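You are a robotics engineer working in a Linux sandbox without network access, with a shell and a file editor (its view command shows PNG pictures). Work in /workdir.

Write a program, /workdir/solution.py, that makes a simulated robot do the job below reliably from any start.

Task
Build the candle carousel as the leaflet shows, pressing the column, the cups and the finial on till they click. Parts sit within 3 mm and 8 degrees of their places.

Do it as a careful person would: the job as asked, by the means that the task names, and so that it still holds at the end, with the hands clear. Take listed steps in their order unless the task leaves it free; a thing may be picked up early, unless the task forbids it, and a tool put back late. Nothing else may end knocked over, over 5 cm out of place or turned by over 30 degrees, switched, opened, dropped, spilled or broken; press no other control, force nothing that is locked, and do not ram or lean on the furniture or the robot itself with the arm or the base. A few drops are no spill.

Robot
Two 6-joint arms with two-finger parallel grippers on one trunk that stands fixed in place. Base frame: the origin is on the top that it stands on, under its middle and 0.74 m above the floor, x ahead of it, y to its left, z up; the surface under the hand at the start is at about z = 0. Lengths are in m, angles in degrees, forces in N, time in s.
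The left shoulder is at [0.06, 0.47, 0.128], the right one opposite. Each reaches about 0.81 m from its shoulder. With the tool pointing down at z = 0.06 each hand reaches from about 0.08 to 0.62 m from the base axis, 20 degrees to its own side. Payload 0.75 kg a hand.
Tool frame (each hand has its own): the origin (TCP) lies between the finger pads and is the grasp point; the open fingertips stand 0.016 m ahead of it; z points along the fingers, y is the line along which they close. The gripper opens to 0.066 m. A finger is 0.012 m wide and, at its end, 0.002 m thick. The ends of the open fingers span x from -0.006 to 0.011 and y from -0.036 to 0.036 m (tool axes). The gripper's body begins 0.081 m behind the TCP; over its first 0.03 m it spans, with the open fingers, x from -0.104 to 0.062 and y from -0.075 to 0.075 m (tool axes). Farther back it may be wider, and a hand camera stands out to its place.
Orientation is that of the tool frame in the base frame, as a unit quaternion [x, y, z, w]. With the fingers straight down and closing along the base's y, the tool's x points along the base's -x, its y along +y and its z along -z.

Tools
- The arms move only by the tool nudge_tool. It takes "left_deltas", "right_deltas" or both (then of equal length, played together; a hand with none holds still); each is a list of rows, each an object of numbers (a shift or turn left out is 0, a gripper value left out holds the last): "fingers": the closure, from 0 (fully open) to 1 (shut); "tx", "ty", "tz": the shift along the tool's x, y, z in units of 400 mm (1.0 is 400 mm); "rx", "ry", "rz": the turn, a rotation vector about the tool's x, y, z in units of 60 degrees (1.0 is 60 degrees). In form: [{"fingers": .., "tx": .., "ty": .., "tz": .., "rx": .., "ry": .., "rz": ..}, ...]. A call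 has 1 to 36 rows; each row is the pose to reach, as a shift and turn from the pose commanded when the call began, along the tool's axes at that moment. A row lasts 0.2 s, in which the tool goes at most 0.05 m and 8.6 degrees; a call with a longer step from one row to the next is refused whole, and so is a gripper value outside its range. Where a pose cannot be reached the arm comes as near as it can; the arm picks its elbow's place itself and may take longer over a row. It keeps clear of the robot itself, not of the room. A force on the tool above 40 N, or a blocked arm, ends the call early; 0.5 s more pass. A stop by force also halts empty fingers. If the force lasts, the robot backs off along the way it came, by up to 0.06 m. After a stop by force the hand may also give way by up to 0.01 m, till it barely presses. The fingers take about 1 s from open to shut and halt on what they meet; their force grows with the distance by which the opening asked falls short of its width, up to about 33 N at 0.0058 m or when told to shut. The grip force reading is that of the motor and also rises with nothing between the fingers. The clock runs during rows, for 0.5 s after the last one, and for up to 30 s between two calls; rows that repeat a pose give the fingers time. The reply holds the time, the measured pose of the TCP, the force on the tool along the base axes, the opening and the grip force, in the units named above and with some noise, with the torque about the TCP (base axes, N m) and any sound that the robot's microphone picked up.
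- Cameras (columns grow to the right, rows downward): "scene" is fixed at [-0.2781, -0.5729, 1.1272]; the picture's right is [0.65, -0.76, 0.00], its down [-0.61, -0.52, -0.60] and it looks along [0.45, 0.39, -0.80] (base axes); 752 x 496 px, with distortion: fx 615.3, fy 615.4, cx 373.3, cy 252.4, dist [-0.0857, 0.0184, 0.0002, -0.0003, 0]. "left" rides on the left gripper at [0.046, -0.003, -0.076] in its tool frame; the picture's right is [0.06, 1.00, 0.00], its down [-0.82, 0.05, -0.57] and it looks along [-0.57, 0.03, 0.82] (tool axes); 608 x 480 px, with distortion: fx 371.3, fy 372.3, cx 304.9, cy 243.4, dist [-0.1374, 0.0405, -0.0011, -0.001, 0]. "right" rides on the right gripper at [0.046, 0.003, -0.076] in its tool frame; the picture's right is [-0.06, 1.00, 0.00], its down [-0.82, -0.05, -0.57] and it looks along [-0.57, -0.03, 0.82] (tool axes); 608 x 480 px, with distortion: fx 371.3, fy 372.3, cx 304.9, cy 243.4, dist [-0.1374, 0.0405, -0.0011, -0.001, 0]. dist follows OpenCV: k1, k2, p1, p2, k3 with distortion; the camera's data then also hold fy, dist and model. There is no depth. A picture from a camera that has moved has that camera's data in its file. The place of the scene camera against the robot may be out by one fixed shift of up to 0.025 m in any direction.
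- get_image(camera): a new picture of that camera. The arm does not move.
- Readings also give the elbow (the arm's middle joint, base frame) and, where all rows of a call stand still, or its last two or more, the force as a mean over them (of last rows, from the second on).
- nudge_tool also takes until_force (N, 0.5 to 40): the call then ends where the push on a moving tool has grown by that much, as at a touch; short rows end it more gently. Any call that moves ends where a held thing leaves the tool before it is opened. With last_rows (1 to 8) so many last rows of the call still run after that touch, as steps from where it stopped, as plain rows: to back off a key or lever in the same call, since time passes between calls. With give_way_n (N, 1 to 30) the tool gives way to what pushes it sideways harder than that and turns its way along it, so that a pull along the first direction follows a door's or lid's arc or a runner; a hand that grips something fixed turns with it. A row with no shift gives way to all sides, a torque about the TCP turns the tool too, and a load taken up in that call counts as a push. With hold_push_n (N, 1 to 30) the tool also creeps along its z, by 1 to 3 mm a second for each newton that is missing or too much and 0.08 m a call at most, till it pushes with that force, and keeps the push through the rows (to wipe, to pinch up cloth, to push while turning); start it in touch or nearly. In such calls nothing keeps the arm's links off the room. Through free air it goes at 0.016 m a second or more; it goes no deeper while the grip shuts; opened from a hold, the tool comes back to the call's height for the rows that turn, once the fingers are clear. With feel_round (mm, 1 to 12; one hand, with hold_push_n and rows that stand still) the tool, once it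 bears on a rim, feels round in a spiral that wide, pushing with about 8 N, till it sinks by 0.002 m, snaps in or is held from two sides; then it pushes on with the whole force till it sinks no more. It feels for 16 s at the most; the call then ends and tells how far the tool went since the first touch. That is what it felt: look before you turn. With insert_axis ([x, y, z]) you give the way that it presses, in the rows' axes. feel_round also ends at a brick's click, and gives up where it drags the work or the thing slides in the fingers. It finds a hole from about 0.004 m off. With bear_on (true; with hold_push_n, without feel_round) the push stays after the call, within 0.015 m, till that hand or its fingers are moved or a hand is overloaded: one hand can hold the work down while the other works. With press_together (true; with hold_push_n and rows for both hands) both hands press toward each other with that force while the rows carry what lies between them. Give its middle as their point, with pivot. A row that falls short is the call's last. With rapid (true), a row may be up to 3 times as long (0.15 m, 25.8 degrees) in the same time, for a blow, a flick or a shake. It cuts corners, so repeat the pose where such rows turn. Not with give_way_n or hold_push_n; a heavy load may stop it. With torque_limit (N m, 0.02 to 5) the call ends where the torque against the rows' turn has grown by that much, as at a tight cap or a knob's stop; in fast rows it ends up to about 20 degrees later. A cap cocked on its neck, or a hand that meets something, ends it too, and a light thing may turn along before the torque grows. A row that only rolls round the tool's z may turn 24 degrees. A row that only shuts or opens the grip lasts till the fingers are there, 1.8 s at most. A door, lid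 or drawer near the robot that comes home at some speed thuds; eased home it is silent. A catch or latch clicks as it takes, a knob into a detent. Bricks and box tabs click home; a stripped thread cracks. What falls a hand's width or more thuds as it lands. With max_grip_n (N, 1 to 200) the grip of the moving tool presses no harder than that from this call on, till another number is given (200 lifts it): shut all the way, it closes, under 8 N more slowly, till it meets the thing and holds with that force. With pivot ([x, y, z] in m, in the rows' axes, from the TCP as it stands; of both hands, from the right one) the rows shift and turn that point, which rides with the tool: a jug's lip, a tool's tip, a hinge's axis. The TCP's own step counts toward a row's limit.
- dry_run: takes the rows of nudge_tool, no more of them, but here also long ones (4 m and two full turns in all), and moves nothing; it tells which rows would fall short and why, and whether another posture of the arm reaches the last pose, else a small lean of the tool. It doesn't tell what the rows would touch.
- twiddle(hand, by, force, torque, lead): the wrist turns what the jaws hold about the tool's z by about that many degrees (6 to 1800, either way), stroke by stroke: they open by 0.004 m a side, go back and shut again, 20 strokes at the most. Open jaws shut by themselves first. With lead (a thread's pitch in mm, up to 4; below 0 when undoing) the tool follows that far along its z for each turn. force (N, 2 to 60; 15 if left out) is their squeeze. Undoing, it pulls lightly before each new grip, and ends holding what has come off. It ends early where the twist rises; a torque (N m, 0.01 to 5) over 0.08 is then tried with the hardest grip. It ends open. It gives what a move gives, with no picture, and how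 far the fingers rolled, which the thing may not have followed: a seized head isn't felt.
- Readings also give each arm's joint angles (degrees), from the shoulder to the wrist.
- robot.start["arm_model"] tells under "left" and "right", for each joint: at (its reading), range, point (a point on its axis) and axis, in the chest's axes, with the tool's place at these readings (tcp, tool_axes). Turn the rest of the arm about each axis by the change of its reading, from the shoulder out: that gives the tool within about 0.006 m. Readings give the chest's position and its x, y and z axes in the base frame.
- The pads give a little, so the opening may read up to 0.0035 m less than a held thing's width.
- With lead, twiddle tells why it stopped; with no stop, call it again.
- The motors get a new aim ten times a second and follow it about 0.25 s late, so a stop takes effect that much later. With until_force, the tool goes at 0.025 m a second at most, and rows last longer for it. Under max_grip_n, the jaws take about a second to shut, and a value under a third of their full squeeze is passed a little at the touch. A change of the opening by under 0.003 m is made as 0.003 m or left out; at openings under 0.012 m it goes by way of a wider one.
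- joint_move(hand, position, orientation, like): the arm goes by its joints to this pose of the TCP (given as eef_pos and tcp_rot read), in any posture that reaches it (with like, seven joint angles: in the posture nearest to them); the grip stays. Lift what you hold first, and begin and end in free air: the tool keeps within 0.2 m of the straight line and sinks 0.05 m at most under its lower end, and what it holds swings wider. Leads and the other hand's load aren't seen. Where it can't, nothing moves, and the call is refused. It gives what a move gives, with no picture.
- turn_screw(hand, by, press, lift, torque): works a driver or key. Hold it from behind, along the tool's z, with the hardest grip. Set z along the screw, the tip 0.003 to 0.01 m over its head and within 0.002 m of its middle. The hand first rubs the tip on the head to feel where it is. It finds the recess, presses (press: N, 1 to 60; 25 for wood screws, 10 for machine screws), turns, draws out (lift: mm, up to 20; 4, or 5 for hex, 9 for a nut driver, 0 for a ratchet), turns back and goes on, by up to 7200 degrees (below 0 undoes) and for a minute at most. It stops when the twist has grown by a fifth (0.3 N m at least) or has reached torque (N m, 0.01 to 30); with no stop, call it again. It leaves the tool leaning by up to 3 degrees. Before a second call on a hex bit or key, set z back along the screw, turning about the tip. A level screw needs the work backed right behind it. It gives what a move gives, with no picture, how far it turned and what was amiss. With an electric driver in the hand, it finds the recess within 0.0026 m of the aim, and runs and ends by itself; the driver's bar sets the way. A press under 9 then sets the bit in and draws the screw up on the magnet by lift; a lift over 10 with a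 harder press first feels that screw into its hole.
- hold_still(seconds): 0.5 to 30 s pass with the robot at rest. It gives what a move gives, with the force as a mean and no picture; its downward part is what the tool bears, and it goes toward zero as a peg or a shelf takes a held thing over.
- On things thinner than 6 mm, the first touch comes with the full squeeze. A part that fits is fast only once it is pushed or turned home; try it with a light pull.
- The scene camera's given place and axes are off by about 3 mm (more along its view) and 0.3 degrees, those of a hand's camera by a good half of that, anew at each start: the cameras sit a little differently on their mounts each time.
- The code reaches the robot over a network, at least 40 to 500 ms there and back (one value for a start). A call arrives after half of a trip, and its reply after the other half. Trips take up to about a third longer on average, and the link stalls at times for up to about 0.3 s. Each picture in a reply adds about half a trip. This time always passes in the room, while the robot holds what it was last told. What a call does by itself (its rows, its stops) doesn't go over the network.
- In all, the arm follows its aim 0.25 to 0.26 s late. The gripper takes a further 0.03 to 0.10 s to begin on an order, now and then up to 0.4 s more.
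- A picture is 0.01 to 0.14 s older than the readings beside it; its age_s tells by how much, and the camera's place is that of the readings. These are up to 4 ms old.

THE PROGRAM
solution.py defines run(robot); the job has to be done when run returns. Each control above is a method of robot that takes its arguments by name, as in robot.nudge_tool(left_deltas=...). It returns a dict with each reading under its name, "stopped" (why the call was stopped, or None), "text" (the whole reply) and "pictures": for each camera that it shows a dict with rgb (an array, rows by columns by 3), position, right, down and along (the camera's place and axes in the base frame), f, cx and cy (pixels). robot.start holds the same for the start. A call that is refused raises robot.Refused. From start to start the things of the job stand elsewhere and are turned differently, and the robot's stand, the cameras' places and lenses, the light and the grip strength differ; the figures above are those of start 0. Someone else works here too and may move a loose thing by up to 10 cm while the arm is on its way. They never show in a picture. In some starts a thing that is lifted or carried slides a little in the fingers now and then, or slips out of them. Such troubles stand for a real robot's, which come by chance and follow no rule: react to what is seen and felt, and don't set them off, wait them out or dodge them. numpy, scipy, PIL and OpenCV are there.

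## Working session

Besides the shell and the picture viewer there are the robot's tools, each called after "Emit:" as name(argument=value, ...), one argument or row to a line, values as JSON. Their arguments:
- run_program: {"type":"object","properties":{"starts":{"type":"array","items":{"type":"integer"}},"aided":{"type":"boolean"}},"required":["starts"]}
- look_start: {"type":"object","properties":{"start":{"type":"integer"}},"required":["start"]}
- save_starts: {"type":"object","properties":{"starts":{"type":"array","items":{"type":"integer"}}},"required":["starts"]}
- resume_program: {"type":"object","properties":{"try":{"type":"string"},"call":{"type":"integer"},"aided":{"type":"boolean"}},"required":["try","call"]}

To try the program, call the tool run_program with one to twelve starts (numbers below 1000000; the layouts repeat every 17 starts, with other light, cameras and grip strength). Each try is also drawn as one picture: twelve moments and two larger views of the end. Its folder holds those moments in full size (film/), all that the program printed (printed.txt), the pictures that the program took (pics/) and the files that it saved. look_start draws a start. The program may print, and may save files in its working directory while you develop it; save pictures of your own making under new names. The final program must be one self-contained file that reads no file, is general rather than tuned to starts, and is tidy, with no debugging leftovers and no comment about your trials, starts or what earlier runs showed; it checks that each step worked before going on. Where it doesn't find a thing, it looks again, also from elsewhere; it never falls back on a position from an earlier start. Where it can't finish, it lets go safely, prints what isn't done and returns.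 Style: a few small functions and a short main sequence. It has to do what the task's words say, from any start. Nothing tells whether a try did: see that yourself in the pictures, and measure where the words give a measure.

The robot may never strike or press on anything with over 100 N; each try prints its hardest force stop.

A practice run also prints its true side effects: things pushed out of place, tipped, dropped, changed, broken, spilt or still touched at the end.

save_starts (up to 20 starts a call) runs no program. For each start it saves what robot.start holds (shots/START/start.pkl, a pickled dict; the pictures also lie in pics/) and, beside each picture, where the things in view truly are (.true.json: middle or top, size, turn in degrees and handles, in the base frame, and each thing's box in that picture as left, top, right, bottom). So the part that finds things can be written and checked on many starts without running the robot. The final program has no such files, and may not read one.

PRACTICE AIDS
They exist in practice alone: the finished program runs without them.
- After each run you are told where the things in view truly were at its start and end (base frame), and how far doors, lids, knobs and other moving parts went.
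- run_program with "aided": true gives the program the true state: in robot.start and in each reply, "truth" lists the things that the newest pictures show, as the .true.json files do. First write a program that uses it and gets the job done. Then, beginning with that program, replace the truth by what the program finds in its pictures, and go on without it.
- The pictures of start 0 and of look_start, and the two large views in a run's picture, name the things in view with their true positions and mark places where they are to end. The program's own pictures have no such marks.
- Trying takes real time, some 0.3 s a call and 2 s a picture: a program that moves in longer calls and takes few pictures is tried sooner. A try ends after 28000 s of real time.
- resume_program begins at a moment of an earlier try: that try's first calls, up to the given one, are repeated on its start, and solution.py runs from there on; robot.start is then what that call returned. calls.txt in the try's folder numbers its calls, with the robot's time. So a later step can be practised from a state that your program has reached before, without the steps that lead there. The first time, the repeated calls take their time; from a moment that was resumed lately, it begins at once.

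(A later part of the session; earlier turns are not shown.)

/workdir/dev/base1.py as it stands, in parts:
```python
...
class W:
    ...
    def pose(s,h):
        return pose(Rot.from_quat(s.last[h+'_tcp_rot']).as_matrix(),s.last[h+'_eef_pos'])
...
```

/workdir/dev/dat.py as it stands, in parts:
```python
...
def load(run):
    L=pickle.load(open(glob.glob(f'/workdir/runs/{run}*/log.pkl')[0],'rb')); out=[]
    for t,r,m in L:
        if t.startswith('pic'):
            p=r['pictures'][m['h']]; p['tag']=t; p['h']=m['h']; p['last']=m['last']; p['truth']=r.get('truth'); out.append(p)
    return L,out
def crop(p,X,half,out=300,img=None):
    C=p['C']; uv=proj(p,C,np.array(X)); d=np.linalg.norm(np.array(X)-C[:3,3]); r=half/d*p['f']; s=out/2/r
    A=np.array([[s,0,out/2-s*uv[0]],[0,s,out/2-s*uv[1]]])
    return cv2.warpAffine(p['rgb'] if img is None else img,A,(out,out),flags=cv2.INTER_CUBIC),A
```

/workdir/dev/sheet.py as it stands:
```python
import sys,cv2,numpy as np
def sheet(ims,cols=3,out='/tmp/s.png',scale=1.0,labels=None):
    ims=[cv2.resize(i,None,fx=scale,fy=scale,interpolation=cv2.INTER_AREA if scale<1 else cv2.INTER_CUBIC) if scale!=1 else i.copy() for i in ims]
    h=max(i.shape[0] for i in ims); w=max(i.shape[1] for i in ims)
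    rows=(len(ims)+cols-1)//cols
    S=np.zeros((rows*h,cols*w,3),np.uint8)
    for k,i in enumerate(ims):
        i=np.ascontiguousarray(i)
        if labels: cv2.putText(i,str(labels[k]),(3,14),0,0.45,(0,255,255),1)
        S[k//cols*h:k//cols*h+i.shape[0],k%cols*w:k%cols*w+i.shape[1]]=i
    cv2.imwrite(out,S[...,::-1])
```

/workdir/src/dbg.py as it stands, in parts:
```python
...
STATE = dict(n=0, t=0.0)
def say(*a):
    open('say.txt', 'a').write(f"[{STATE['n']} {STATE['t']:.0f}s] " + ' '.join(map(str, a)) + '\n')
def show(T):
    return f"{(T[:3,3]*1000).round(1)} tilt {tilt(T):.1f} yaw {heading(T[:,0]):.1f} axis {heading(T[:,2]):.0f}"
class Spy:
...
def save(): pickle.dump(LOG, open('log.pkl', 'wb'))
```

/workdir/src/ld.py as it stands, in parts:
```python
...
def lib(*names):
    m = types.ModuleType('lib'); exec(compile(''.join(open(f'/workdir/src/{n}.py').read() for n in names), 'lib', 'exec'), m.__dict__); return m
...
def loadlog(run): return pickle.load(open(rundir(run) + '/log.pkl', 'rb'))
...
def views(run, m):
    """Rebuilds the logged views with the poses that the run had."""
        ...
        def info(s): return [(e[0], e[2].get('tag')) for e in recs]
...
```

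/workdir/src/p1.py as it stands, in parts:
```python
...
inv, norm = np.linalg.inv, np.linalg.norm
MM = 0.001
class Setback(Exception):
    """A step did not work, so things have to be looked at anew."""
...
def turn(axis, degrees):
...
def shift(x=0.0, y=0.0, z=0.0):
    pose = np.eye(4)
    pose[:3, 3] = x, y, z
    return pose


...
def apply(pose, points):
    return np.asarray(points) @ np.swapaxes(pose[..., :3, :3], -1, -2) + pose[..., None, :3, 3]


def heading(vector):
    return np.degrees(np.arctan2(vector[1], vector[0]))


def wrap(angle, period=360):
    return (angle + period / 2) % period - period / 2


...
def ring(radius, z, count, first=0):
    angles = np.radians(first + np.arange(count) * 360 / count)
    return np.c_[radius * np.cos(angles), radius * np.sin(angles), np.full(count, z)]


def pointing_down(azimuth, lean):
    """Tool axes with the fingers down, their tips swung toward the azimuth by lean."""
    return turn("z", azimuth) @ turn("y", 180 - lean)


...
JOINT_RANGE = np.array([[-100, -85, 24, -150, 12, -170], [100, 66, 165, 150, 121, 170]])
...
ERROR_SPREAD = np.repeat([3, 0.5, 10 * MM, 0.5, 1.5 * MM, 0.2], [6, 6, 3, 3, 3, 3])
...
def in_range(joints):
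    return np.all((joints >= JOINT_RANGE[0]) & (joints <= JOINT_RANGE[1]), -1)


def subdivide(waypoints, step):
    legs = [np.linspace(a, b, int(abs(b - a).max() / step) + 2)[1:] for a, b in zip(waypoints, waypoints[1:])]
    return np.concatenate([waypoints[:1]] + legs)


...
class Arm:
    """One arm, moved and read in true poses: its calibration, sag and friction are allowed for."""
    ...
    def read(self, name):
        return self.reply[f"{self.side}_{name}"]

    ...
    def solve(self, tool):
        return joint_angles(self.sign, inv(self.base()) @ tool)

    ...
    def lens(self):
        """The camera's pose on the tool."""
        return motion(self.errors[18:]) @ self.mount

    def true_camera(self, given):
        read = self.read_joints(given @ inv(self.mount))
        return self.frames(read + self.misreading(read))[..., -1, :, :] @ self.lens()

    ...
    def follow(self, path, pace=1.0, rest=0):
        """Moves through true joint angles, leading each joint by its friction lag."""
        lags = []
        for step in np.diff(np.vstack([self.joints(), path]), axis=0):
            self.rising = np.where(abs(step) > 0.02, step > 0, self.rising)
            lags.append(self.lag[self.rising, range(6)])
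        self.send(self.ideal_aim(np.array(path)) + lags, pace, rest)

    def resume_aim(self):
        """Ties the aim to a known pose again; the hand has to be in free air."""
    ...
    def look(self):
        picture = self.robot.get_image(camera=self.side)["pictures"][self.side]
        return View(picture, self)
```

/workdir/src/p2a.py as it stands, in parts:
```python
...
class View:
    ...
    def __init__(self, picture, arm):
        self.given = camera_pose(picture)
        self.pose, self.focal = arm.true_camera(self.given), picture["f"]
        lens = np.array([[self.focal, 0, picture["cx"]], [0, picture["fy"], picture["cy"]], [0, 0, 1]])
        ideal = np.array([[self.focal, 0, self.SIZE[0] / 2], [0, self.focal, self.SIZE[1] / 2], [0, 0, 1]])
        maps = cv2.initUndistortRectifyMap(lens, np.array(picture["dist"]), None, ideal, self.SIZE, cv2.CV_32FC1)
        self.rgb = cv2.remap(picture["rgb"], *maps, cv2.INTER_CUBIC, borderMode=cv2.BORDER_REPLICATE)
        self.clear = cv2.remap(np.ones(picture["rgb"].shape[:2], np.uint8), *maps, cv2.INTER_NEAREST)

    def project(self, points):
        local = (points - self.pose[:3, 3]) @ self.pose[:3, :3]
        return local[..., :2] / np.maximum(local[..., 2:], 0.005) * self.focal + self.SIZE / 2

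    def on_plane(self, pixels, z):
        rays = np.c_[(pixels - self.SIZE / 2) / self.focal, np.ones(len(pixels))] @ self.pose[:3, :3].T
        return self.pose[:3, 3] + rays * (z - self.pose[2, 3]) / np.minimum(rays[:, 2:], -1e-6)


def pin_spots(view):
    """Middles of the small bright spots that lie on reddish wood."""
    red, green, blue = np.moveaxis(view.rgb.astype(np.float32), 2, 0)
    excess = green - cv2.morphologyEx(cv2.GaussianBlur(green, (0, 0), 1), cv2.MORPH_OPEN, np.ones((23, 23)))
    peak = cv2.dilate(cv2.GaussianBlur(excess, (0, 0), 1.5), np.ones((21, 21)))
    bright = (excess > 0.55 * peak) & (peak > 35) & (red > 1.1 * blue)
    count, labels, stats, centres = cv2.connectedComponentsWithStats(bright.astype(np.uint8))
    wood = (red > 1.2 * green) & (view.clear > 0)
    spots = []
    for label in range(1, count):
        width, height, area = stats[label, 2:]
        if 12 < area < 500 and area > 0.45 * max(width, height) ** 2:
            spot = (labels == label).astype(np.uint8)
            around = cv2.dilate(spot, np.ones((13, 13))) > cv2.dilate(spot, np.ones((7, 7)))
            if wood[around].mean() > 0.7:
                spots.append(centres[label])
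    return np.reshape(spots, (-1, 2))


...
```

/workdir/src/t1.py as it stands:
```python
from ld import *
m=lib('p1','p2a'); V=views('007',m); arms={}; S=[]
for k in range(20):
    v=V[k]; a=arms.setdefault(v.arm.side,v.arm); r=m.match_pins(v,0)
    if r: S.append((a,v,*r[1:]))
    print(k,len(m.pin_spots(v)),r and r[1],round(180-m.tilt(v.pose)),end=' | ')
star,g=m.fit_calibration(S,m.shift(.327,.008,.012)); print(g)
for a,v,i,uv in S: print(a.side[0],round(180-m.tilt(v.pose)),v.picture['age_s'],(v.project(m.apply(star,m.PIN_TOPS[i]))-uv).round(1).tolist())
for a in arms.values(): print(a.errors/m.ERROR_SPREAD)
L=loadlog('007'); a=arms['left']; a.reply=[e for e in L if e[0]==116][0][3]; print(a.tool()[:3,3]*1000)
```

View /tmp/a.png

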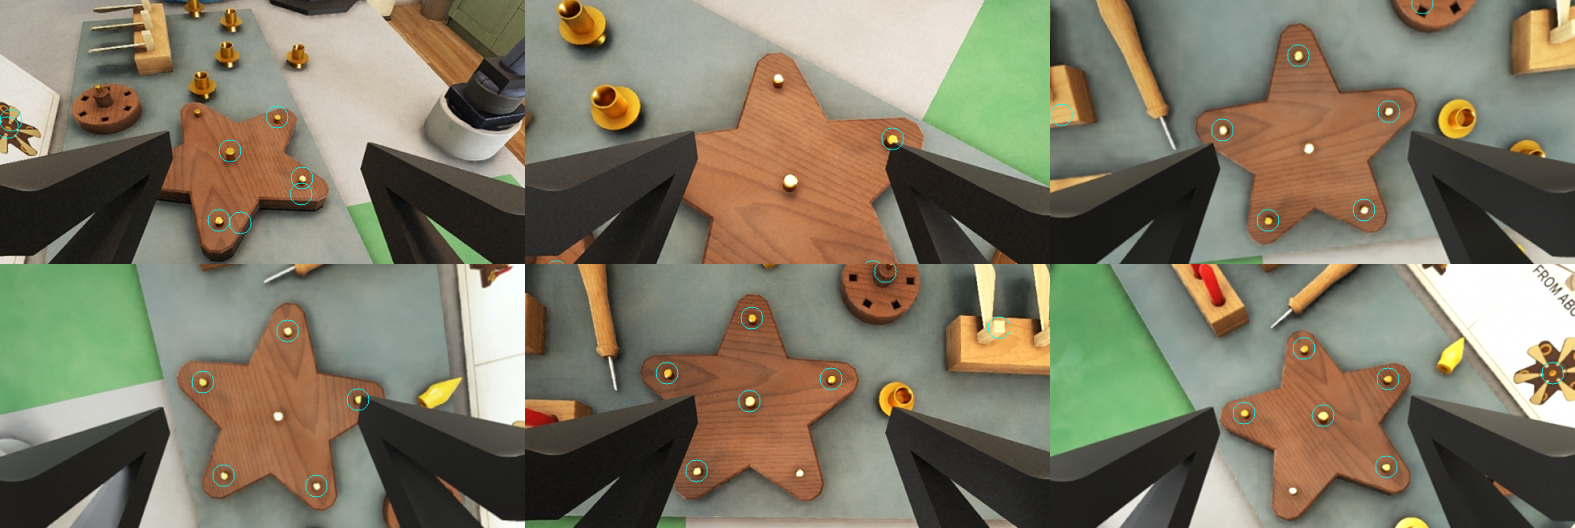

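```bash
rm -f /tmp/a.png; cd /workdir/src; sed -i 's/(red > 1.1 \* blue)/(red > 0.95 * blue)/' p2a.py; python t1.py | tail -25 | cut -c1-250 | (head -1; tail -3); python -c "
from ld import *
m=lib('p1','p2a'); V=views('007',m); ims=[]; L=loadlog('007'); O={e[0]:e[2] for e in L if e[1]=='other'}
print(V.info()[20:])
for k in [20,21,22,23,28,30]:
    v=V[k]; im=v.rgb.copy(); T=O[v.n]['tool']
    for a,c in zip(np.eye(3)*0.05,[(255,0,0),(0,255,0),(0,0,255)]):
        u=v.project(m.apply(T,[[0,0,0],a])).astype(int); cv2.line(im,tuple(u[0]),tuple(u[1]),c,1)
    ims.append(np.clip((im/255.)**0.6*255,0,255).astype(np.uint8))
sheet(ims,3,'/tmp/a.png',0.8)
"
```

```text
0 8 [0 1 2 3 4 5] 3 | 1 9 [0 3 4 5] 28 | 2 8 [0 1 2 3 4 5] 47 | 3 6 [0 1 2 3 4] 61 | 4 6 [0 2 3 4] 63 | 5 11 None 38 | 6 8 [0 1 2 3 4] 16 | 7 9 [0 2 3 4 5] 27 | 8 5 [0 1 2 4 5] 57 | 9 10 [0 1 2 3 4 5] 5 | 10 7 [0 1 2 3 4 5] 14 | 11 8 [0 1 2 3 4 5] 12
[(64, 'grip'), (66, 'grip'), (68, 'grip'), (70, 'grip'), (72, 'grip'), (74, 'grip'), (76, 'grip'), (81, 'grip'), (83, 'grip'), (85, 'grip'), (87, 'grip'), (89, 'grip'), (91, 'grip'), (93, 'grip'), (99, 'open'), (101, 'open'), (103, 'open'), (105, 'open'), (107, 'open'), (109, 'open'), (111, 'open')]
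```

View /tmp/a.png

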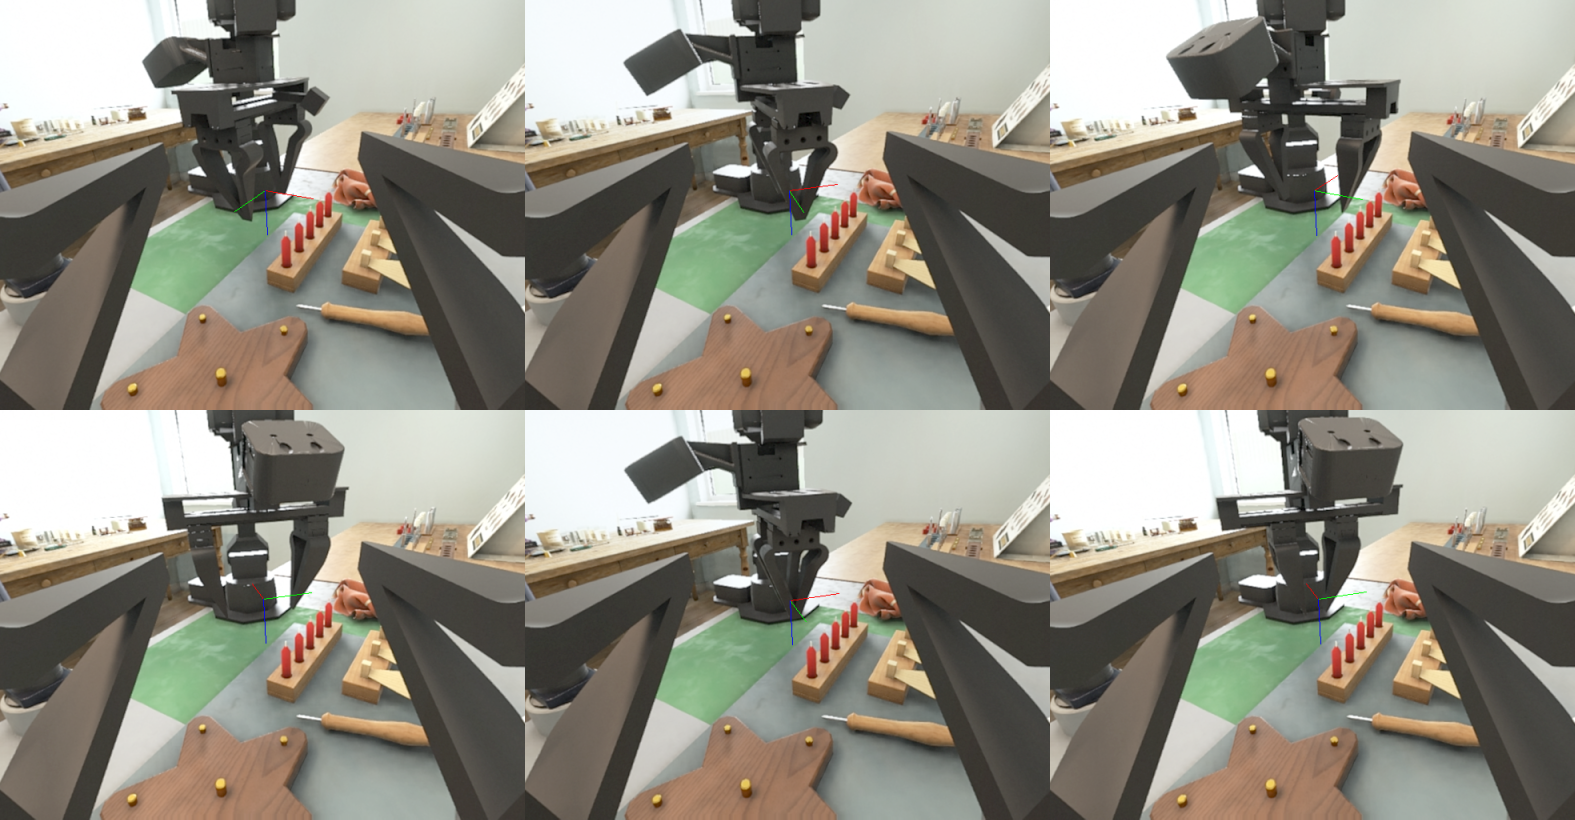

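```bash
rm -f /tmp/a.png; cd /workdir/src; cat > t2.py <<'EOF'
from ld import *
m=lib('p1','p2a'); V=views('007',m); ims=[]; L=loadlog('007'); O={e[0]:e[2] for e in L if e[1]=='other'}
def rect(k,axis,c,s=3):
    v=V[k]; T=O[v.n]['tool']; print(k,m.apply(m.inv(T),[v.pose[:3,3]])*1000)
    u,w=np.meshgrid(np.arange(-125,100,1/s),np.arange(-200,30,1/s))
    P=np.stack([u,np.full_like(u,c),w] if axis=='y' else [np.full_like(u,c),u,w],-1)/1000
    uv=v.project(P@T[:3,:3].T+T[:3,3]).astype(np.float32)
    im=cv2.remap(v.rgb,uv[...,0],uv[...,1],cv2.INTER_CUBIC); im=np.clip((im/255.)**0.5*255,0,255).astype(np.uint8)
    for a in range(-120,100,20):
        for b in range(-200,30,20): cv2.circle(im,((a+125)*s,(b+200)*s),3 if a==0 or b==0 or a%100==0 or b%100==0 else 1,(255,0,0),-1)
    return im
sheet([rect(28,'y',0),rect(23,'x',0)],2,'/tmp/a.png')
EOF
python t2.py
```

```text
28 [[ -62.49  259.67 -107.89]]
23 [[-262.82  -59.63 -108.42]]
```

View /tmp/a.png

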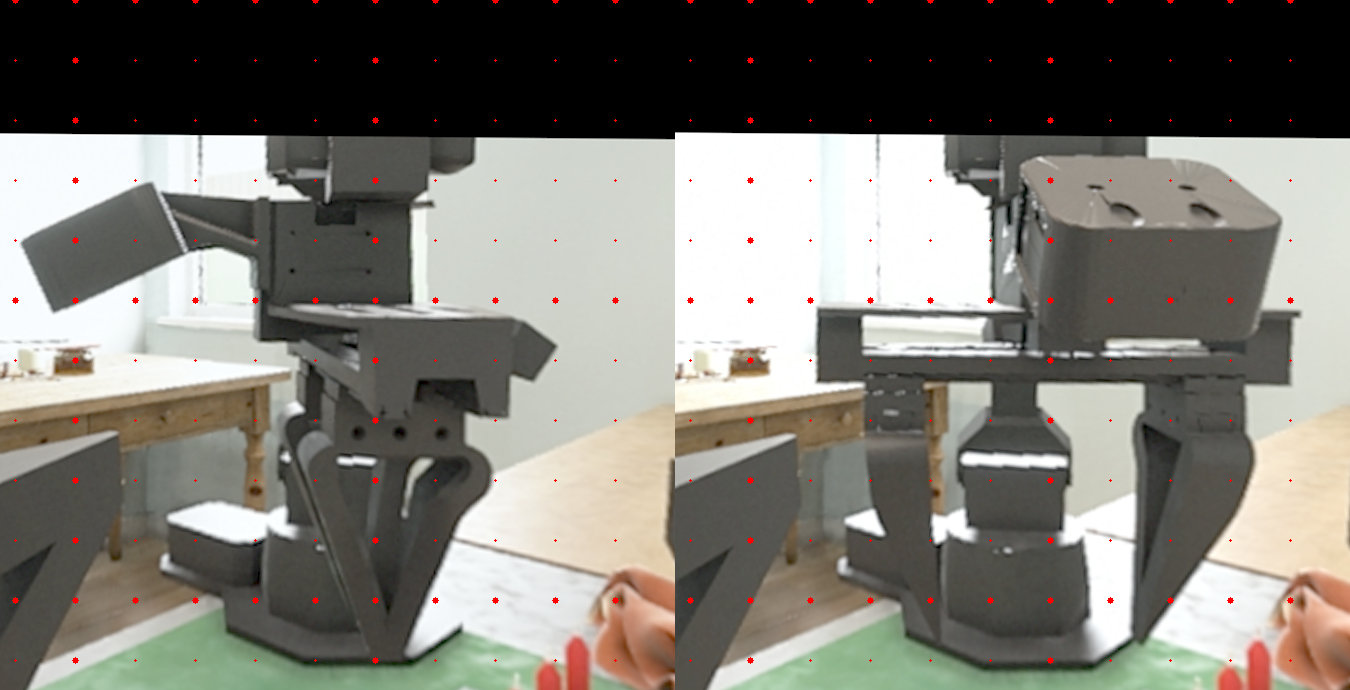

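```bash
rm -f /tmp/a.png; cd /workdir/src; cat > t3.py <<'EOF'
from ld import *
import itertools
m=lib('p1','p2a'); V=views('007',m); ims=[]; L=loadlog('007'); O={e[0]:e[2] for e in L if e[1]=='other'}
def box(x,y,z): return np.array(list(itertools.product(x,y,z)))/1000
F=np.r_[box((-3,8.5),(0,2),(16,)),box((-25,31),(0,27),(-42,)),box((-17,23),(0,30),(-75,))]
def pieces(o): return [(F+[0,o/2,0])*[1,s,1] for s in(1,-1)]+[box((-18,22),(-75,75),(-98,-72)),box((-36,18),(-25,25),(-135,-85)),np.r_[box((-104,),(-28,28),(-96,)),box((-114,),(-28,28),(-119,)),box((-70,),(-28,28),(-141,)),box((-36,),(-28,28),(-135,-110))],box((22,62),(-12,12),(-95,-70)),box((-33,33),(-35,35),(-230,-130))]
def draw(v,T,P,z=1):
    im=np.clip((v.rgb/255.)**0.6*255,0,255).astype(np.uint8)
    for p in P: cv2.polylines(im,[cv2.convexHull((v.project(m.apply(T,p))*8).astype(np.int32))],True,(255,0,0),1,cv2.LINE_AA,3)
    return im
for k in [20,21,23,27,29,30]:
    v=V[k]; ims.append(cv2.resize(draw(v,O[v.n]['tool'],pieces(O[v.n]['opening']))[:290,130:458],None,fx=1.5,fy=1.5))
for k in [34,37,39]:
    v=V[k]; ims.append(cv2.resize(draw(v,v.d['tool'],pieces(v.d['opening'])[:2]),None,fx=.75,fy=.75))
sheet(ims,3,'/tmp/a.png')
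EOF
python t3.py
```

```text
(no output)
```

View /tmp/a.png

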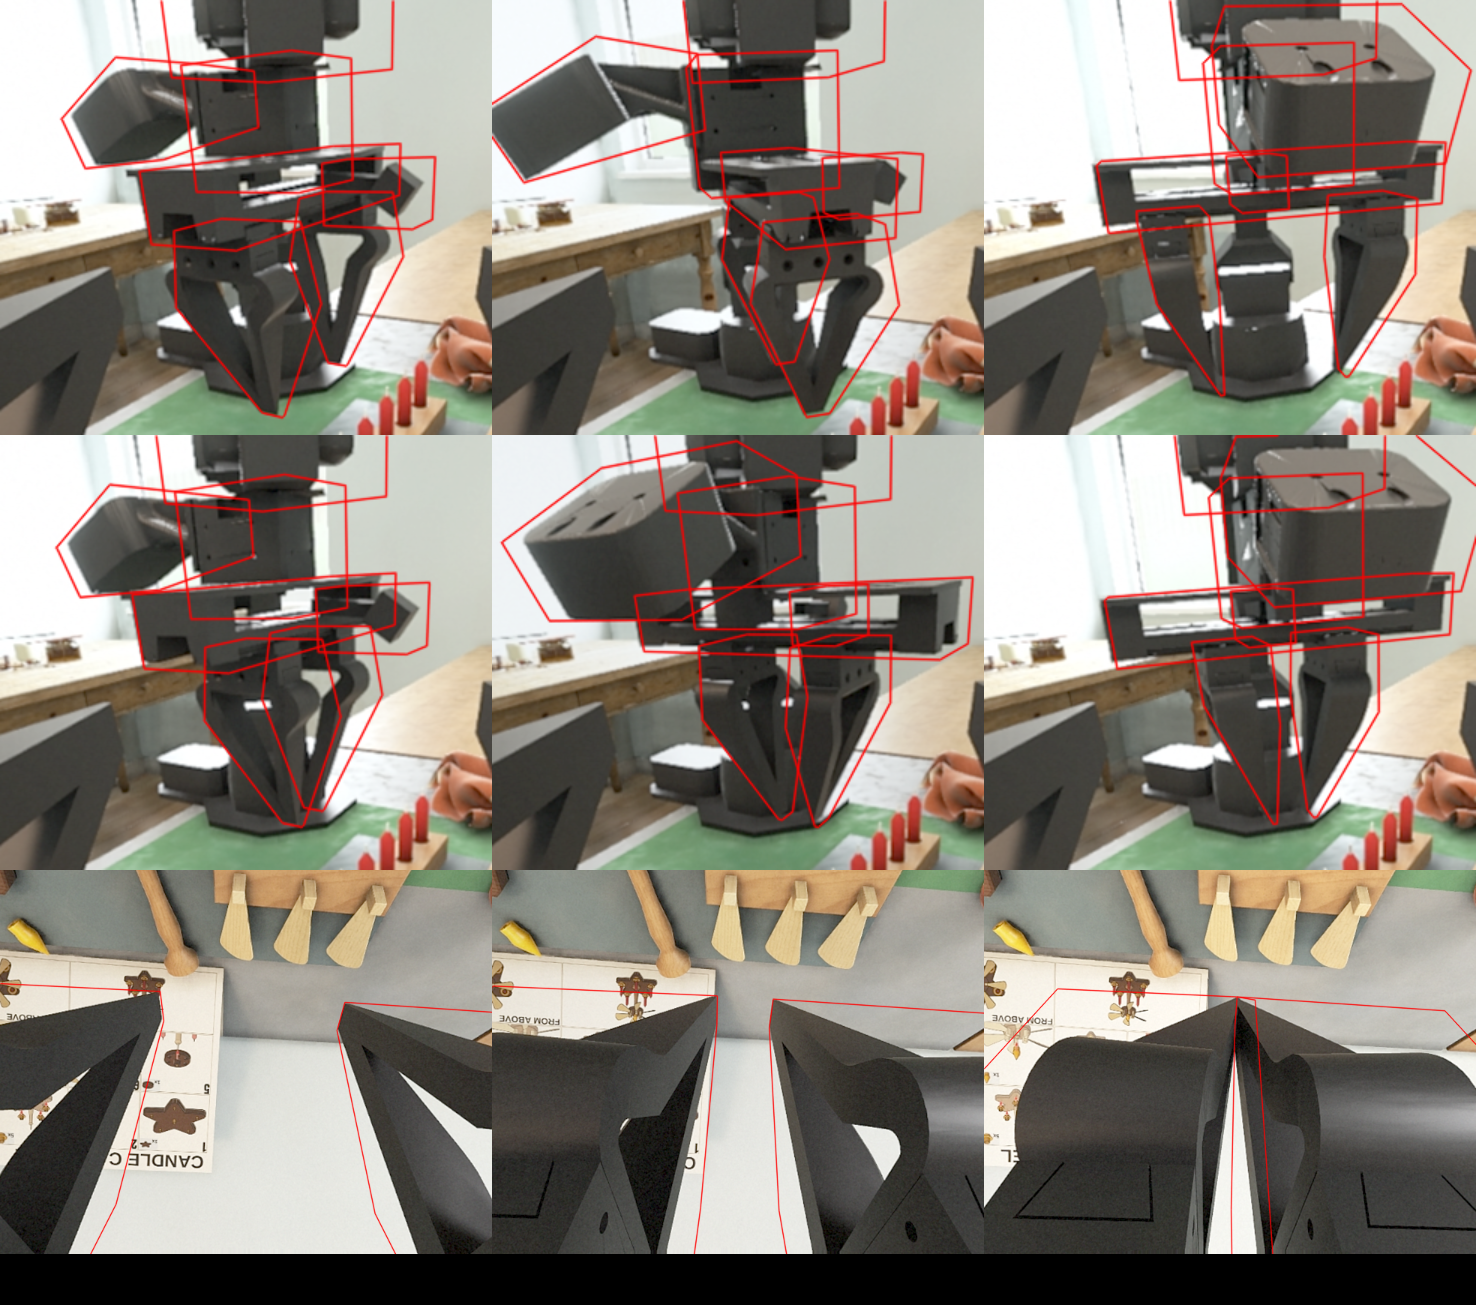

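```bash
cd /workdir/dev; cat g2.py | head -60; cat g3.py | head -60
```

```text
from sil import *
V=pickle.load(open('views.pkl','rb'))
ims=[]
def lying(x): return pose(rz(x[3])@ry(x[4]),np.array(x[:3])/1000)
def prof(name,views,pr,x5,s5,sz,sr,reaches=(5,4,3,3,2,2,2),show=None,fix=[0]):
    pr=np.array(pr,float)
    mk=lambda x,k: place(lathe(pr+x[5:].reshape(-1,2)),lying(x))
    s=np.tile([sz,sr*1.],(len(pr),1)); s[fix,0]=1e-3
    x=fitshape(views,mk,np.r_[x5,np.zeros(pr.size)],np.r_[s5,s.ravel()],reaches)
    print(name,x[:5],(pr+x[5:].reshape(-1,2)).round(1).tolist())
    if show:
        for k in show[0]: ims.append(overlay(views[k],mk(x,k),apply(lying(x),np.array([0,0,show[1]])),show[2]))
prof('col',V['column'],[(0,21),(10,21),(16,15),(27,9),(51,12.4),(86,8.5),(134,8.5),(139,10.3),(147,5),(147,1.6),(176,1.6),(180,0.2)],[481.5,134.2,34.4,-167.8,94.4],[2,2,2,2,2],2,1)
prof('fin',V['finial'],[(0,9),(10,9),(16,11),(20,10.8),(44,1.2)],[490.45,35.07,21.29,-10.64,82.74],[2,2,2,2,2],2,1)
prof('hub',V['hub'],[(0,41.5),(14,41.5),(16,40),(16,9),(34,9),(34,3),(42,3)],[468,-177,12,0,0],[2,2,.01,.01,.01],2,1,(8,5,4,3,2,2),([0,3],0.02,0.05))
prof('candle',V['candle'],[(0,7),(60,7),(70,2),(70,1),(78,1)],[303,233,20,0,0],[2,2,.01,.01,.01],2,.5,(5,4,3,2,2),([0],0.05,0.04))
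cups=[p for p in V['star'] if p['run']=='004_start0' and np.all(np.abs(proj(p,p['C'],[0.371,-0.212,0.027])-[304,240])<[270,200]) and p['C'][2,2]>-0.75 and not fingermask(p)[tuple(proj(p,p['C'],[0.371,-0.212,0.027]).astype(int)[::-1])]]
print(len(cups))
for p in cups[:4]: ims.append(crop(p,[0.371,-0.212,0.027],0.028,330)[0])
def starshape(c,g):
    ri,a1,r1,a2,r2,z0,z1,ch=g; P=[]
    for k in range(5):
        pol=np.array([[0,0],[ri*np.cos(np.radians(36)),-ri*np.sin(np.radians(36))],[r1,-a1],[r2,-a2],[r2,a2],[r1,a1],[ri*np.cos(np.radians(36)),ri*np.sin(np.radians(36))]])
        top=pol-ch*np.array([[0,0],[1.0,-0.72],[.6,-.8],[1,-.3],[1,.3],[.6,.8],[1.0,0.72]])
        P.append(np.r_[np.c_[pol,[z0]*7],np.c_[pol,[z1-ch]*7],np.c_[top,[z1]*7]]/1000@rz(72*k).T+[c[0],c[1],0])
    return P
vs=V['star'][::4]
def warm(p):
    f=cv2.GaussianBlur(p['rgb'],(0,0),0.7).astype(np.float32); return (f[...,0]-(f[...,1]+f[...,2])/2)
mk=lambda x,k: starshape([0.327,vs[k]['cy_']],x)
for feat in (warm,lab):
    x=fitshape(vs,mk,[56,14,107,6,113,13,32,1.5],[5,3,3,3,3,2,2,.5],(10,6,4,3,2,2),feat); print('star',x)
ims.append(overlay(vs[3],mk(x,3),[0.327,vs[3]['cy_'],0.03],0.12))
sheet(ims,4,'/tmp/a.png')
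from sil import *
V=pickle.load(open('views.pkl','rb'))
ims=[]
def tri(obs):
    A=np.zeros((3,3)); b=np.zeros(3)
    for p,uv in obs:
        d=rays(p,p['C'],uv)[0]; M=np.eye(3)-np.outer(d,d); A+=M; b+=M@p['C'][:3,3]
    return np.linalg.solve(A,b)
def un(k,uv):
    p=V['vane'][k]; _,A=crop(p,[0.43,-0.342,0.045],0.055); return p,(np.array(uv,float)-A[:,2])/A[0,0]
top=tri([un(3,(191,216)),un(5,(112,84)),un(4,(223,195))]); print(top)
def box(x0,x1,y0,y1,z0,z1): return np.array([[x,y,z] for x in(x0,x1) for y in(y0,y1) for z in(z0,z1)])/1000
def vane(x):
    T=pose(rz(x[3])@ry(x[4]),x[:3]/1000); a,b,h,zb,pitch,w0,x1,w1,x2,w2,x3,w3,th=x[5:]
    pl=np.array([[u,s*w,t] for u,w in[(a,w0),(x1,w1),(x2,w2),(x3,w3)] for s in(-1,1) for t in(-th,th)])@rx(pitch).T+[0,0,-zb]
    return place([box(-a,a,-b,b,-h,0),pl/1000],T),place([box(-a,a,-b,b,-.01,0)],T)
best=[]
vs=V['vane']
for pitch in(-35,35):
    mk=lambda x,k: vane(x)[k//7]
    x=fitshape(vs+vs,mk,np.r_[top*1000,0,3,5.5,5.5,24,14,pitch,5,76,22,83,19,86,10,1],[2,2,2,2,1,1,1,4,4,8,2,3,3,3,3,3,3,.5],(12,8,6,5,4,3,2,2,2)); print(x); best.append((fitshape.q,x))
x=max(best,key=lambda a:a[0])[1]
for k in (1,3,5,6): ims.append(overlay(vs[k],vane(x)[0],[0.435,-0.342,0.045],0.055))
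# hub holes
def holes(x,k):
    r,z,a=x[3:6]; j=k//5
    return place([box(r-a,r+a,-a,a,z-.01,z)],pose(rz(x[2]+60*j),[x[0]/1000,x[1]/1000,0]))
def dark(p): return -np.log(cv2.GaussianBlur(p['rgb'],(0,0),0.7)[...,0].astype(np.float32)+20)*40
for a in(3.5,5):
  for f in (dark,):
    print('holes',fitshape(V['hub']*6,holes,[468,-177,30,31,29,a],[1,1,2,2,2,1],(5,3,2,1.5),f))
def bossmk(x,k): return place(lathe([(x[3]-.01,x[2]),(x[3],x[2])]),pose(p=[x[0]/1000,x[1]/1000,0]))
print('boss top',fitshape(V['hub'],bossmk,[468,-177,9,46],[.3,.3,1,2],(4,3,2,1.5),thr=2))
print('pin top',fitshape(V['hub'],bossmk,[468,-177,3,54],[.3,.3,1,2],(4,3,2,1.5)))
print('disc top',fitshape(V['hub'],bossmk,[468,-177,41.5,29],[.3,.3,1,2],(4,3,2,1.5)))
cups=[p for p in V['star'] if p['run']=='004_start0' and np.all(np.abs(proj(p,p['C'],[0.371,-0.212,0.027])-[304,240])<[270,200]) and not fingermask(p)[tuple(proj(p,p['C'],[0.371,-0.212,0.027]).astype(int)[::-1])]]
vs=cups+V['cup']
def cup(x,k):
    rf,z1,z2,rd,rt,zt=x[4:]; c=[x[0],x[1],12] if k<len(cups) else [x[2],x[3],0]
    return place(lathe([(0,rf),(z1,rf)])+lathe([(z1,rd),(z2,rd)])+lathe([(z2,rt),(zt,rt)]),pose(p=np.array(c)/1000))
x=fitshape(vs,cup,[371,-212,166,-192,12,10,12,19,9.8,29],[2,2,2,2,1,1,1,1,1,1],(4,3,2,1.5)); print('cup',x)
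ims.append(overlay(vs[0],cup(x,0),[0.371,-0.212,0.027],0.028))
def ring(x,k): return place(lathe([(x[3]-.01,x[2]),(x[3],x[2])]),pose(p=[x[0]/1000,x[1]/1000,0]))
print('cup mouth',fitshape(V['cup'],ring,[x[2],x[3],8.2,29],[.3,.3,1,1],(3,2,1.5),lambda p:-lab(p)[...,0]))
for p,c in [(V['vane'][5],[0.403,-0.342,0.034]),(V['candle'][3],[0.303,0.233,0.04])]: ims.append(cv2.resize(p['rgb'],(330,260),interpolation=cv2.INTER_AREA))
sheet(ims,4,'/tmp/a.png')
```

```bash
rm -f /tmp/a.png; cd /workdir/dev; python -c "
from sil import *
V=pickle.load(open('views.pkl','rb'))
ims=[crop(p,[0.43,-0.342,0.04],0.07,380)[0] for p in V['vane'][:6]]+[crop(p,[0.468,-0.177,0.03],0.05,380)[0] for p in V['hub'][:2]]
sheet(ims,4,'/tmp/a.png')
"
```

```text
(no output)
```

View /tmp/a.png

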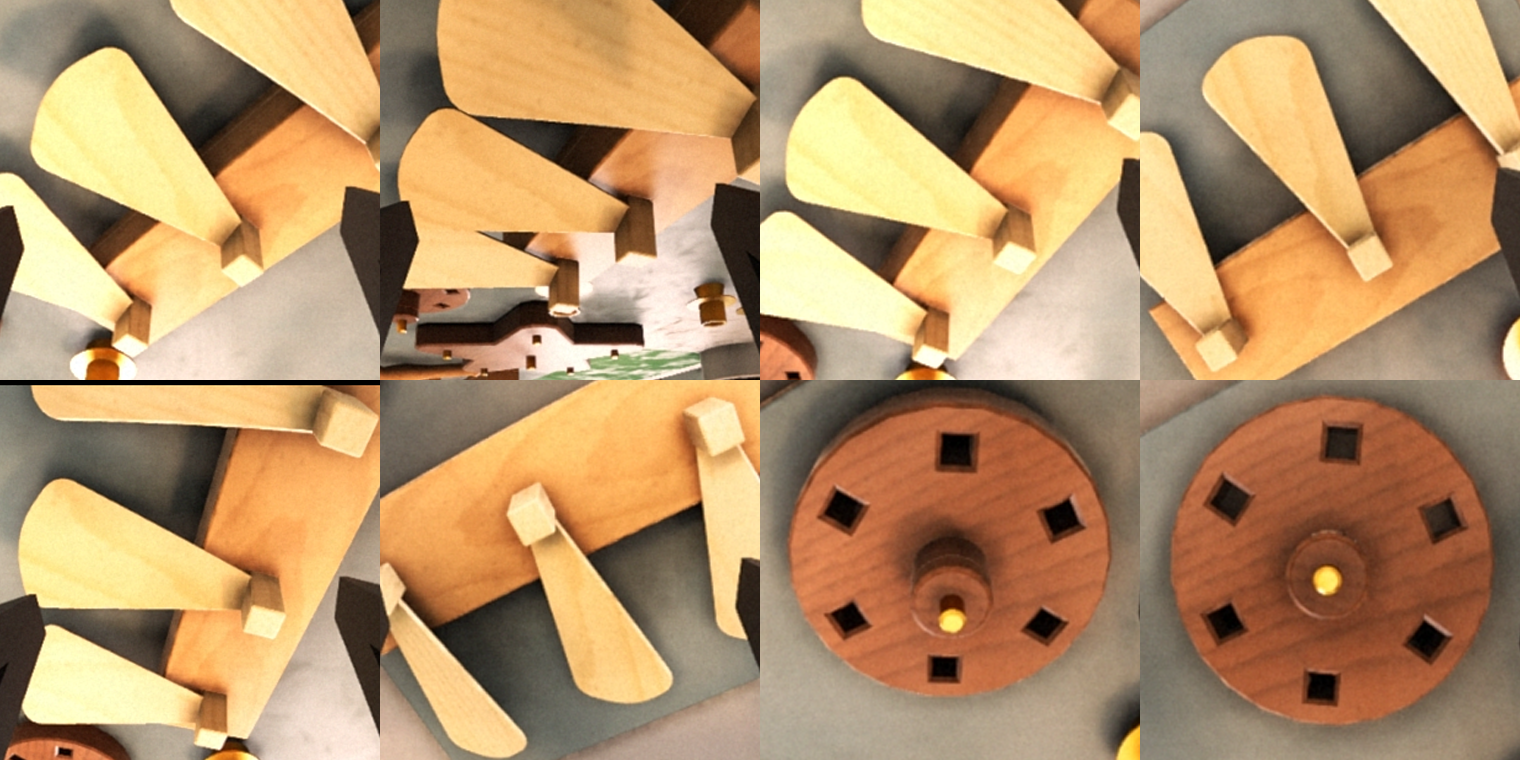

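```bash
cd /workdir/src; cat > p2.py <<'EOF'


# ------------------------------------------------------------------ shapes

def box(xs, ys, zs):
    """Corners of a box given in millimetres."""
    return np.array(list(itertools.product(xs, ys, zs))) * MM


def lathe(*profile):
    """Convex pieces of a turned part given as (height, radius) in millimetres."""
    rings = [ring(radius * MM, height * MM, 32) for height, radius in profile]
    return [np.r_[low, high] for low, high in zip(rings, rings[1:])]


def skin(pieces, pitch):
    """Points spread over the faces of convex pieces."""
    points = []
    for piece in pieces:
        for corners in piece[ConvexHull(piece, qhull_options="QJ").simplices]:
            count = int(norm(corners - np.roll(corners, 1, 0), axis=1).max() / pitch) + 1
            shares = [(a, b, count - a - b) for a in range(count + 1) for b in range(count + 1 - a)]
            points.append(np.array(shares) @ corners / count)
    points = np.concatenate(pieces + points)
    return points[np.unique((points / pitch).round(), axis=0, return_index=True)[1]]


FINGER = np.r_[box((-3, 8.5), (0, 2), (16,)), box((-22, 28), (2, 26), (-46,)), box((-17, 23), (2, 30), (-72,))]
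FINGER_SKIN = np.r_[FINGER, skin([FINGER], 5 * MM)]
HAND_SKIN = skin([box((-18, 22), (-75, 75), (-98, -72)), box((-36, 18), (-25, 25), (-135, -85)),
                  np.r_[box((-104,), (-28, 28), (-96,)), box((-114,), (-28, 28), (-119,)),
                        box((-70, -36), (-28, 28), (-141, -110))],
                  box((22, 62), (-12, 12), (-95, -70)), box((-33, 33), (-35, 35), (-230, -130))], 12 * MM)
FOREARM_SKIN = skin([box((-32, 32), (-35, 35), (-40, 330))], 16 * MM)


def both_fingers(points, opening):
    return [(points + [0, opening / 2, 0]) * [1, side, 1] for side in (1, -1)]
EOF
python - <<'EOF'
s=open('p2a.py').read()
a=s.index('BOARD = ')
s=s[:a]
s=s.replace('''cv2.INTER_NEAREST)

''','''cv2.INTER_NEAREST)
        for finger in both_fingers(FINGER, arm.read("opening")):
            self.hide(apply(self.pose @ inv(arm.lens()), finger), 4)

    def hide(self, piece, rim):
        outline = cv2.convexHull(self.project(piece).astype(np.int32))
        cv2.fillConvexPoly(self.clear, outline, 0)
        cv2.polylines(self.clear, [outline], True, 0, 2 * rim)

    def shows(self, pixels):
        x, y = np.moveaxis(np.clip(pixels, 0, self.SIZE - 1).round().astype(int), -1, 0)
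        return (self.clear[y, x] > 0) & np.all((pixels > 3) & (pixels < self.SIZE - 4), -1)

''')
open('p3.py','w').write(s.rstrip()+'\n')
EOF
cat > p4.py <<'EOF'


# ---------------------------------------------------------------- planning

PARKED = np.array([0.0, -45, 120, 0, 90, 0])
ROOMY, TIGHT = 10 * MM, 2 * MM


class Relief:
    """A height map of what stands on the table, in cells of one millimetre."""

    CORNER, CELLS = np.array([0, -0.7]), np.array([750, 1400])

    def __init__(self, pieces, floor, leaflet):
        slope = 2.5 * (np.arange(self.CELLS[0]) * MM - leaflet)
        self.heights = np.tile(np.maximum(floor, slope), (self.CELLS[1], 1)).astype(np.float32)
        posts = [ring(radius, height, 12) + [x, y, 0] for x, y, radius, height in
                 [(0.02, 0, 0.06, 1), (0.06, 0.47, 0.07, 0.15), (0.06, -0.47, 0.07, 0.15)]]
        for piece in sorted(pieces + posts, key=lambda piece: piece[:, 2].max()):
            outline = cv2.convexHull(((piece[:, :2] - self.CORNER) / MM).round().astype(np.int32))
            cv2.fillConvexPoly(self.heights, outline, float(max(piece[:, 2].max(), floor)))
        self.heights = np.maximum(self.heights, slope.astype(np.float32))
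        self.grown = {}

    def under(self, points, margin):
        if margin not in self.grown:
            self.grown[margin] = cv2.dilate(self.heights, np.ones((2 * round(margin / MM) + 1,) * 2))
        x, y = np.moveaxis(np.clip((points[..., :2] - self.CORNER) / MM + 0.5, 0, self.CELLS - 1).astype(int), -1, 0)
        return self.grown[margin][y, x]

    def clears(self, points, margin):
        return np.all(points[..., 2] > self.under(points, margin) + margin, -1)

    def admits(self, arm, joints, opening, margin=ROOMY, load=None):
        """Which of these joint angles are within range and keep the arm and its load off everything."""
        joints = np.atleast_2d(joints)
        free = in_range(joints)
        frames = arm.frames(joints[free])
        tips = np.concatenate(both_fingers(FINGER_SKIN, opening) + ([] if load is None else [load]))
        free[free] = (self.clears(apply(frames[:, -1], tips), margin)
                      & self.clears(apply(frames[:, -1], HAND_SKIN), min(ROOMY, 2.5 * margin))
                      & self.clears(apply(frames[:, 2], FOREARM_SKIN), ROOMY))
        return free


def joint_effort(joints, other):
    return norm((joints - other) * [2, 2, 1.5, 1, 1, 0.6], axis=-1)


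def travel(arm, relief, goal, load=None):
    """Moves to joint angles by a free way, straight if it can, else by raised detours."""
    arm.resume_aim()
    start, opening, dice = np.clip(arm.joints(), *JOINT_RANGE), arm.read("opening"), np.random.default_rng(0)
    routes = [np.array([start, goal])]
    for size in np.linspace(2, 35, 250):
        detours = start + np.outer(np.sort(dice.random(2)), goal - start)
        detours += size * (dice.normal(0, 0.5, (2, 6)) * [0.5, 1, 1, 1, 1, 1] - [0, 0.7, 0, 0, 0, 0])
        routes.append(np.vstack([start, np.clip(detours, *JOINT_RANGE), goal]))
    for margin in (2 * ROOMY, ROOMY, TIGHT):
        for route in routes:
            path = subdivide(route, 1.5)
            ends = np.minimum(joint_effort(path, start), joint_effort(path, goal)) < 8
            if (relief.admits(arm, path[~ends][::4], opening, margin, load).all()
                    and relief.admits(arm, path[~ends], opening, margin, load).all()
                    and relief.admits(arm, path[ends][1:-1], opening, TIGHT, load).all()):
                return arm.follow(path[1:], rest=1)
    raise Setback(f"the {arm.side} arm has no free way")


def viewpoints(arm, point, distance, azimuths, slants):
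    """Joint angles from which the camera sees a point, just above the gap between the fingers."""
    sight = arm.lens() @ turn("x", 10) @ shift(z=distance)
    tools = pointing_down(azimuths, slants - 25)
    tools[:, :3, 3] = point - tools[:, :3, :3] @ sight[:3, 3]
    return arm.solve(tools)


def look_at(arm, relief, point, distance, skip=0):
    """Takes a picture of a point from above; skip asks for another side than the handiest."""
    azimuths, slants = np.mgrid[0:360:15, -40:41:10].reshape(2, -1)
    joints = viewpoints(arm, point, distance, azimuths, slants)
    usable = np.flatnonzero(relief.admits(arm, joints, arm.read("opening"), 2 * ROOMY))
    if not len(usable):
        raise Setback(f"the {arm.side} arm cannot look there")
    costs = joint_effort(joints[usable], arm.joints()) + 4 * abs(slants[usable])
    travel(arm, relief, joints[usable[np.argsort(costs)[7 * skip % len(usable)]]])
    return arm.look()


# ------------------------------------------------------------- calibration

BOARD = 0.012
PIN_TOPS = np.r_[[[0, 0, 0.036]], ring(0.084, 0.030, 5)]


def match_pins(view, spots, yaw):
    """Finds the star's pin pattern, turned about as yaw says: its pose, pin numbers and pixels."""
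    places = view.on_plane(spots, BOARD + PIN_TOPS[1, 2])
    best = None
    for centre, outer in itertools.product(view.on_plane(spots, BOARD + PIN_TOPS[0, 2]), places):
        scale = norm((outer - centre)[:2]) / 0.084
        if abs(scale - 1) < 0.2:
            star = shift(*centre[:2], BOARD) @ turn("z", yaw + wrap(heading(outer - centre) - yaw, 72))
            gaps = norm(apply(star, PIN_TOPS * scale)[:, None, :2] - places[:, :2], axis=2)
            seen = np.flatnonzero(gaps.min(1) < 0.018)
            score = len(seen) - 20 * gaps.min(1)[seen].sum()
            if len(seen) >= 4 and (best is None or score > best[0]):
                best = score, star, seen, spots[gaps.argmin(1)[seen]]
    return best and best[1:]


def fit_calibration(arms, views, matches, star):
    """Adjusts the arms' errors, the views' poses and the star's pose to the pins matched."""
    def adopt(values):
        for arm, errors in zip(arms, values[3:].reshape(len(arms), -1)):
            arm.errors = errors * ERROR_SPREAD
            own = [view for view in views if view.arm is arm]
            for view, camera in zip(own, arm.true_camera(np.array([view.given for view in own]))):
                view.pose = camera
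        return star @ shift(*values[:2] * 0.01) @ turn("z", values[2])

    def misfits(values):
        tops = apply(adopt(values), PIN_TOPS)
        gaps = [(view.project(tops[match[0]]) - match[1]).ravel() for view, match in zip(views, matches) if match]
        return np.concatenate(gaps + [0.3 * values[3:]])

    values = np.zeros(3 + len(arms) * len(ERROR_SPREAD))
    for loss in ("soft_l1", "cauchy"):
        values = least_squares(misfits, values, loss=loss, max_nfev=40).x
    return adopt(values)


def spot_star(arms, relief):
    for skip, y, arm in itertools.product(range(3), (0, 0.12, -0.12), arms):
        view = look_at(arm, relief, [0.3, y, 0.04], 0.3, skip)
        match = match_pins(view, pin_spots(view), 0)
        if match and len(match[1]) >= 5:
            return match[0], arm
        travel(arm, relief, PARKED)
    raise Setback("the star base is not to be seen")


def varied_viewpoints(arm, relief, point, count):
    dice = np.random.default_rng(0)
    joints = np.concatenate([viewpoints(arm, point, distance, dice.uniform(0, 360, 200), dice.uniform(-45, 45, 200))
                             for distance in (0.22, 0.26, 0.31)])
    joints = joints[relief.admits(arm, joints, 0.066, 2 * ROOMY) & (joints[:, 4] > 20)]
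    chosen = [0]
    while len(chosen) < count:
        chosen.append(joint_effort(joints[:, None], joints[chosen]).min(1).argmax())
    return sorted(joints[chosen], key=lambda angles: angles[5])


def calibrate(arms, relief):
    """Learns how each arm truly stands from many views of the star's pins; gives the star's pose."""
    star, first = spot_star(arms, relief)
    views = []
    for arm, count in [(first, 12), (arms[arms[0] is first], 12), (first, 1)]:
        for joints in varied_viewpoints(arm, relief, star[:3, 3] + [0, 0, 0.03], count):
            travel(arm, relief, joints)
            views.append(arm.look())
        travel(arm, relief, PARKED)
    spots = [pin_spots(view) for view in views]
    matches = [match_pins(view, own, heading(star[:, 0])) for view, own in zip(views, spots)]
    star = fit_calibration(arms, views, [match and match[1:] for match in matches], star)
    matches = []
    for view, own in zip(views, spots):
        gaps = norm(view.project(apply(star, PIN_TOPS))[:, None] - np.r_[own, [[-99, -99]]], axis=2)
        seen = np.flatnonzero(gaps.min(1) < 2.5)
        matches.append((seen, own[gaps.argmin(1)[seen]]) if len(seen) >= 3 else None)
    if not matches[-1] or matches.count(None) > 4:
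        raise Setback("the views of the star base do not agree")
    return fit_calibration(arms, views, matches, star)
EOF
sed -i 's/        self.given = camera_pose(picture)/        self.arm, self.given = arm, camera_pose(picture)/' p3.py
cat > x2.py <<'EOF'
def run(robot):
    robot = Spy(robot); arms = [Arm(robot, s) for s in ('left', 'right')]
    try:
        relief = Relief([], 0.11, 0.47)
        for arm in arms: travel(arm, relief, PARKED)
        for k in range(3):
            try: t = time.time(); star = calibrate(arms, relief); break
            except Setback as e: say(e)
        say(show(star), time.time() - t)
        for arm in arms: say(arm.errors / ERROR_SPREAD)
        STATE['tag'] = 'survey'
        relief = Relief([], 0.11, star[0, 3] + 0.21)
        for arm in arms:
            for y in (0.0, 0.17, 0.34):
                for x in (0.24, 0.42):
                    look_at(arm, relief, [x, star[1,3] - arm.sign * (y + 0.04), 0.03], 0.29)
            travel(arm, relief, PARKED)
    finally:
        save()
EOF
cat p1.py p2.py p3.py p4.py dbg.py x2.py > ../solution.py; cd ..; time python -c "
import solution as s
print(len(s.FINGER_SKIN),len(s.HAND_SKIN),len(s.FOREARM_SKIN))"
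```

```text
434 610 402
real	0m0.848s
user	0m0.692s
sys	0m0.093s
```

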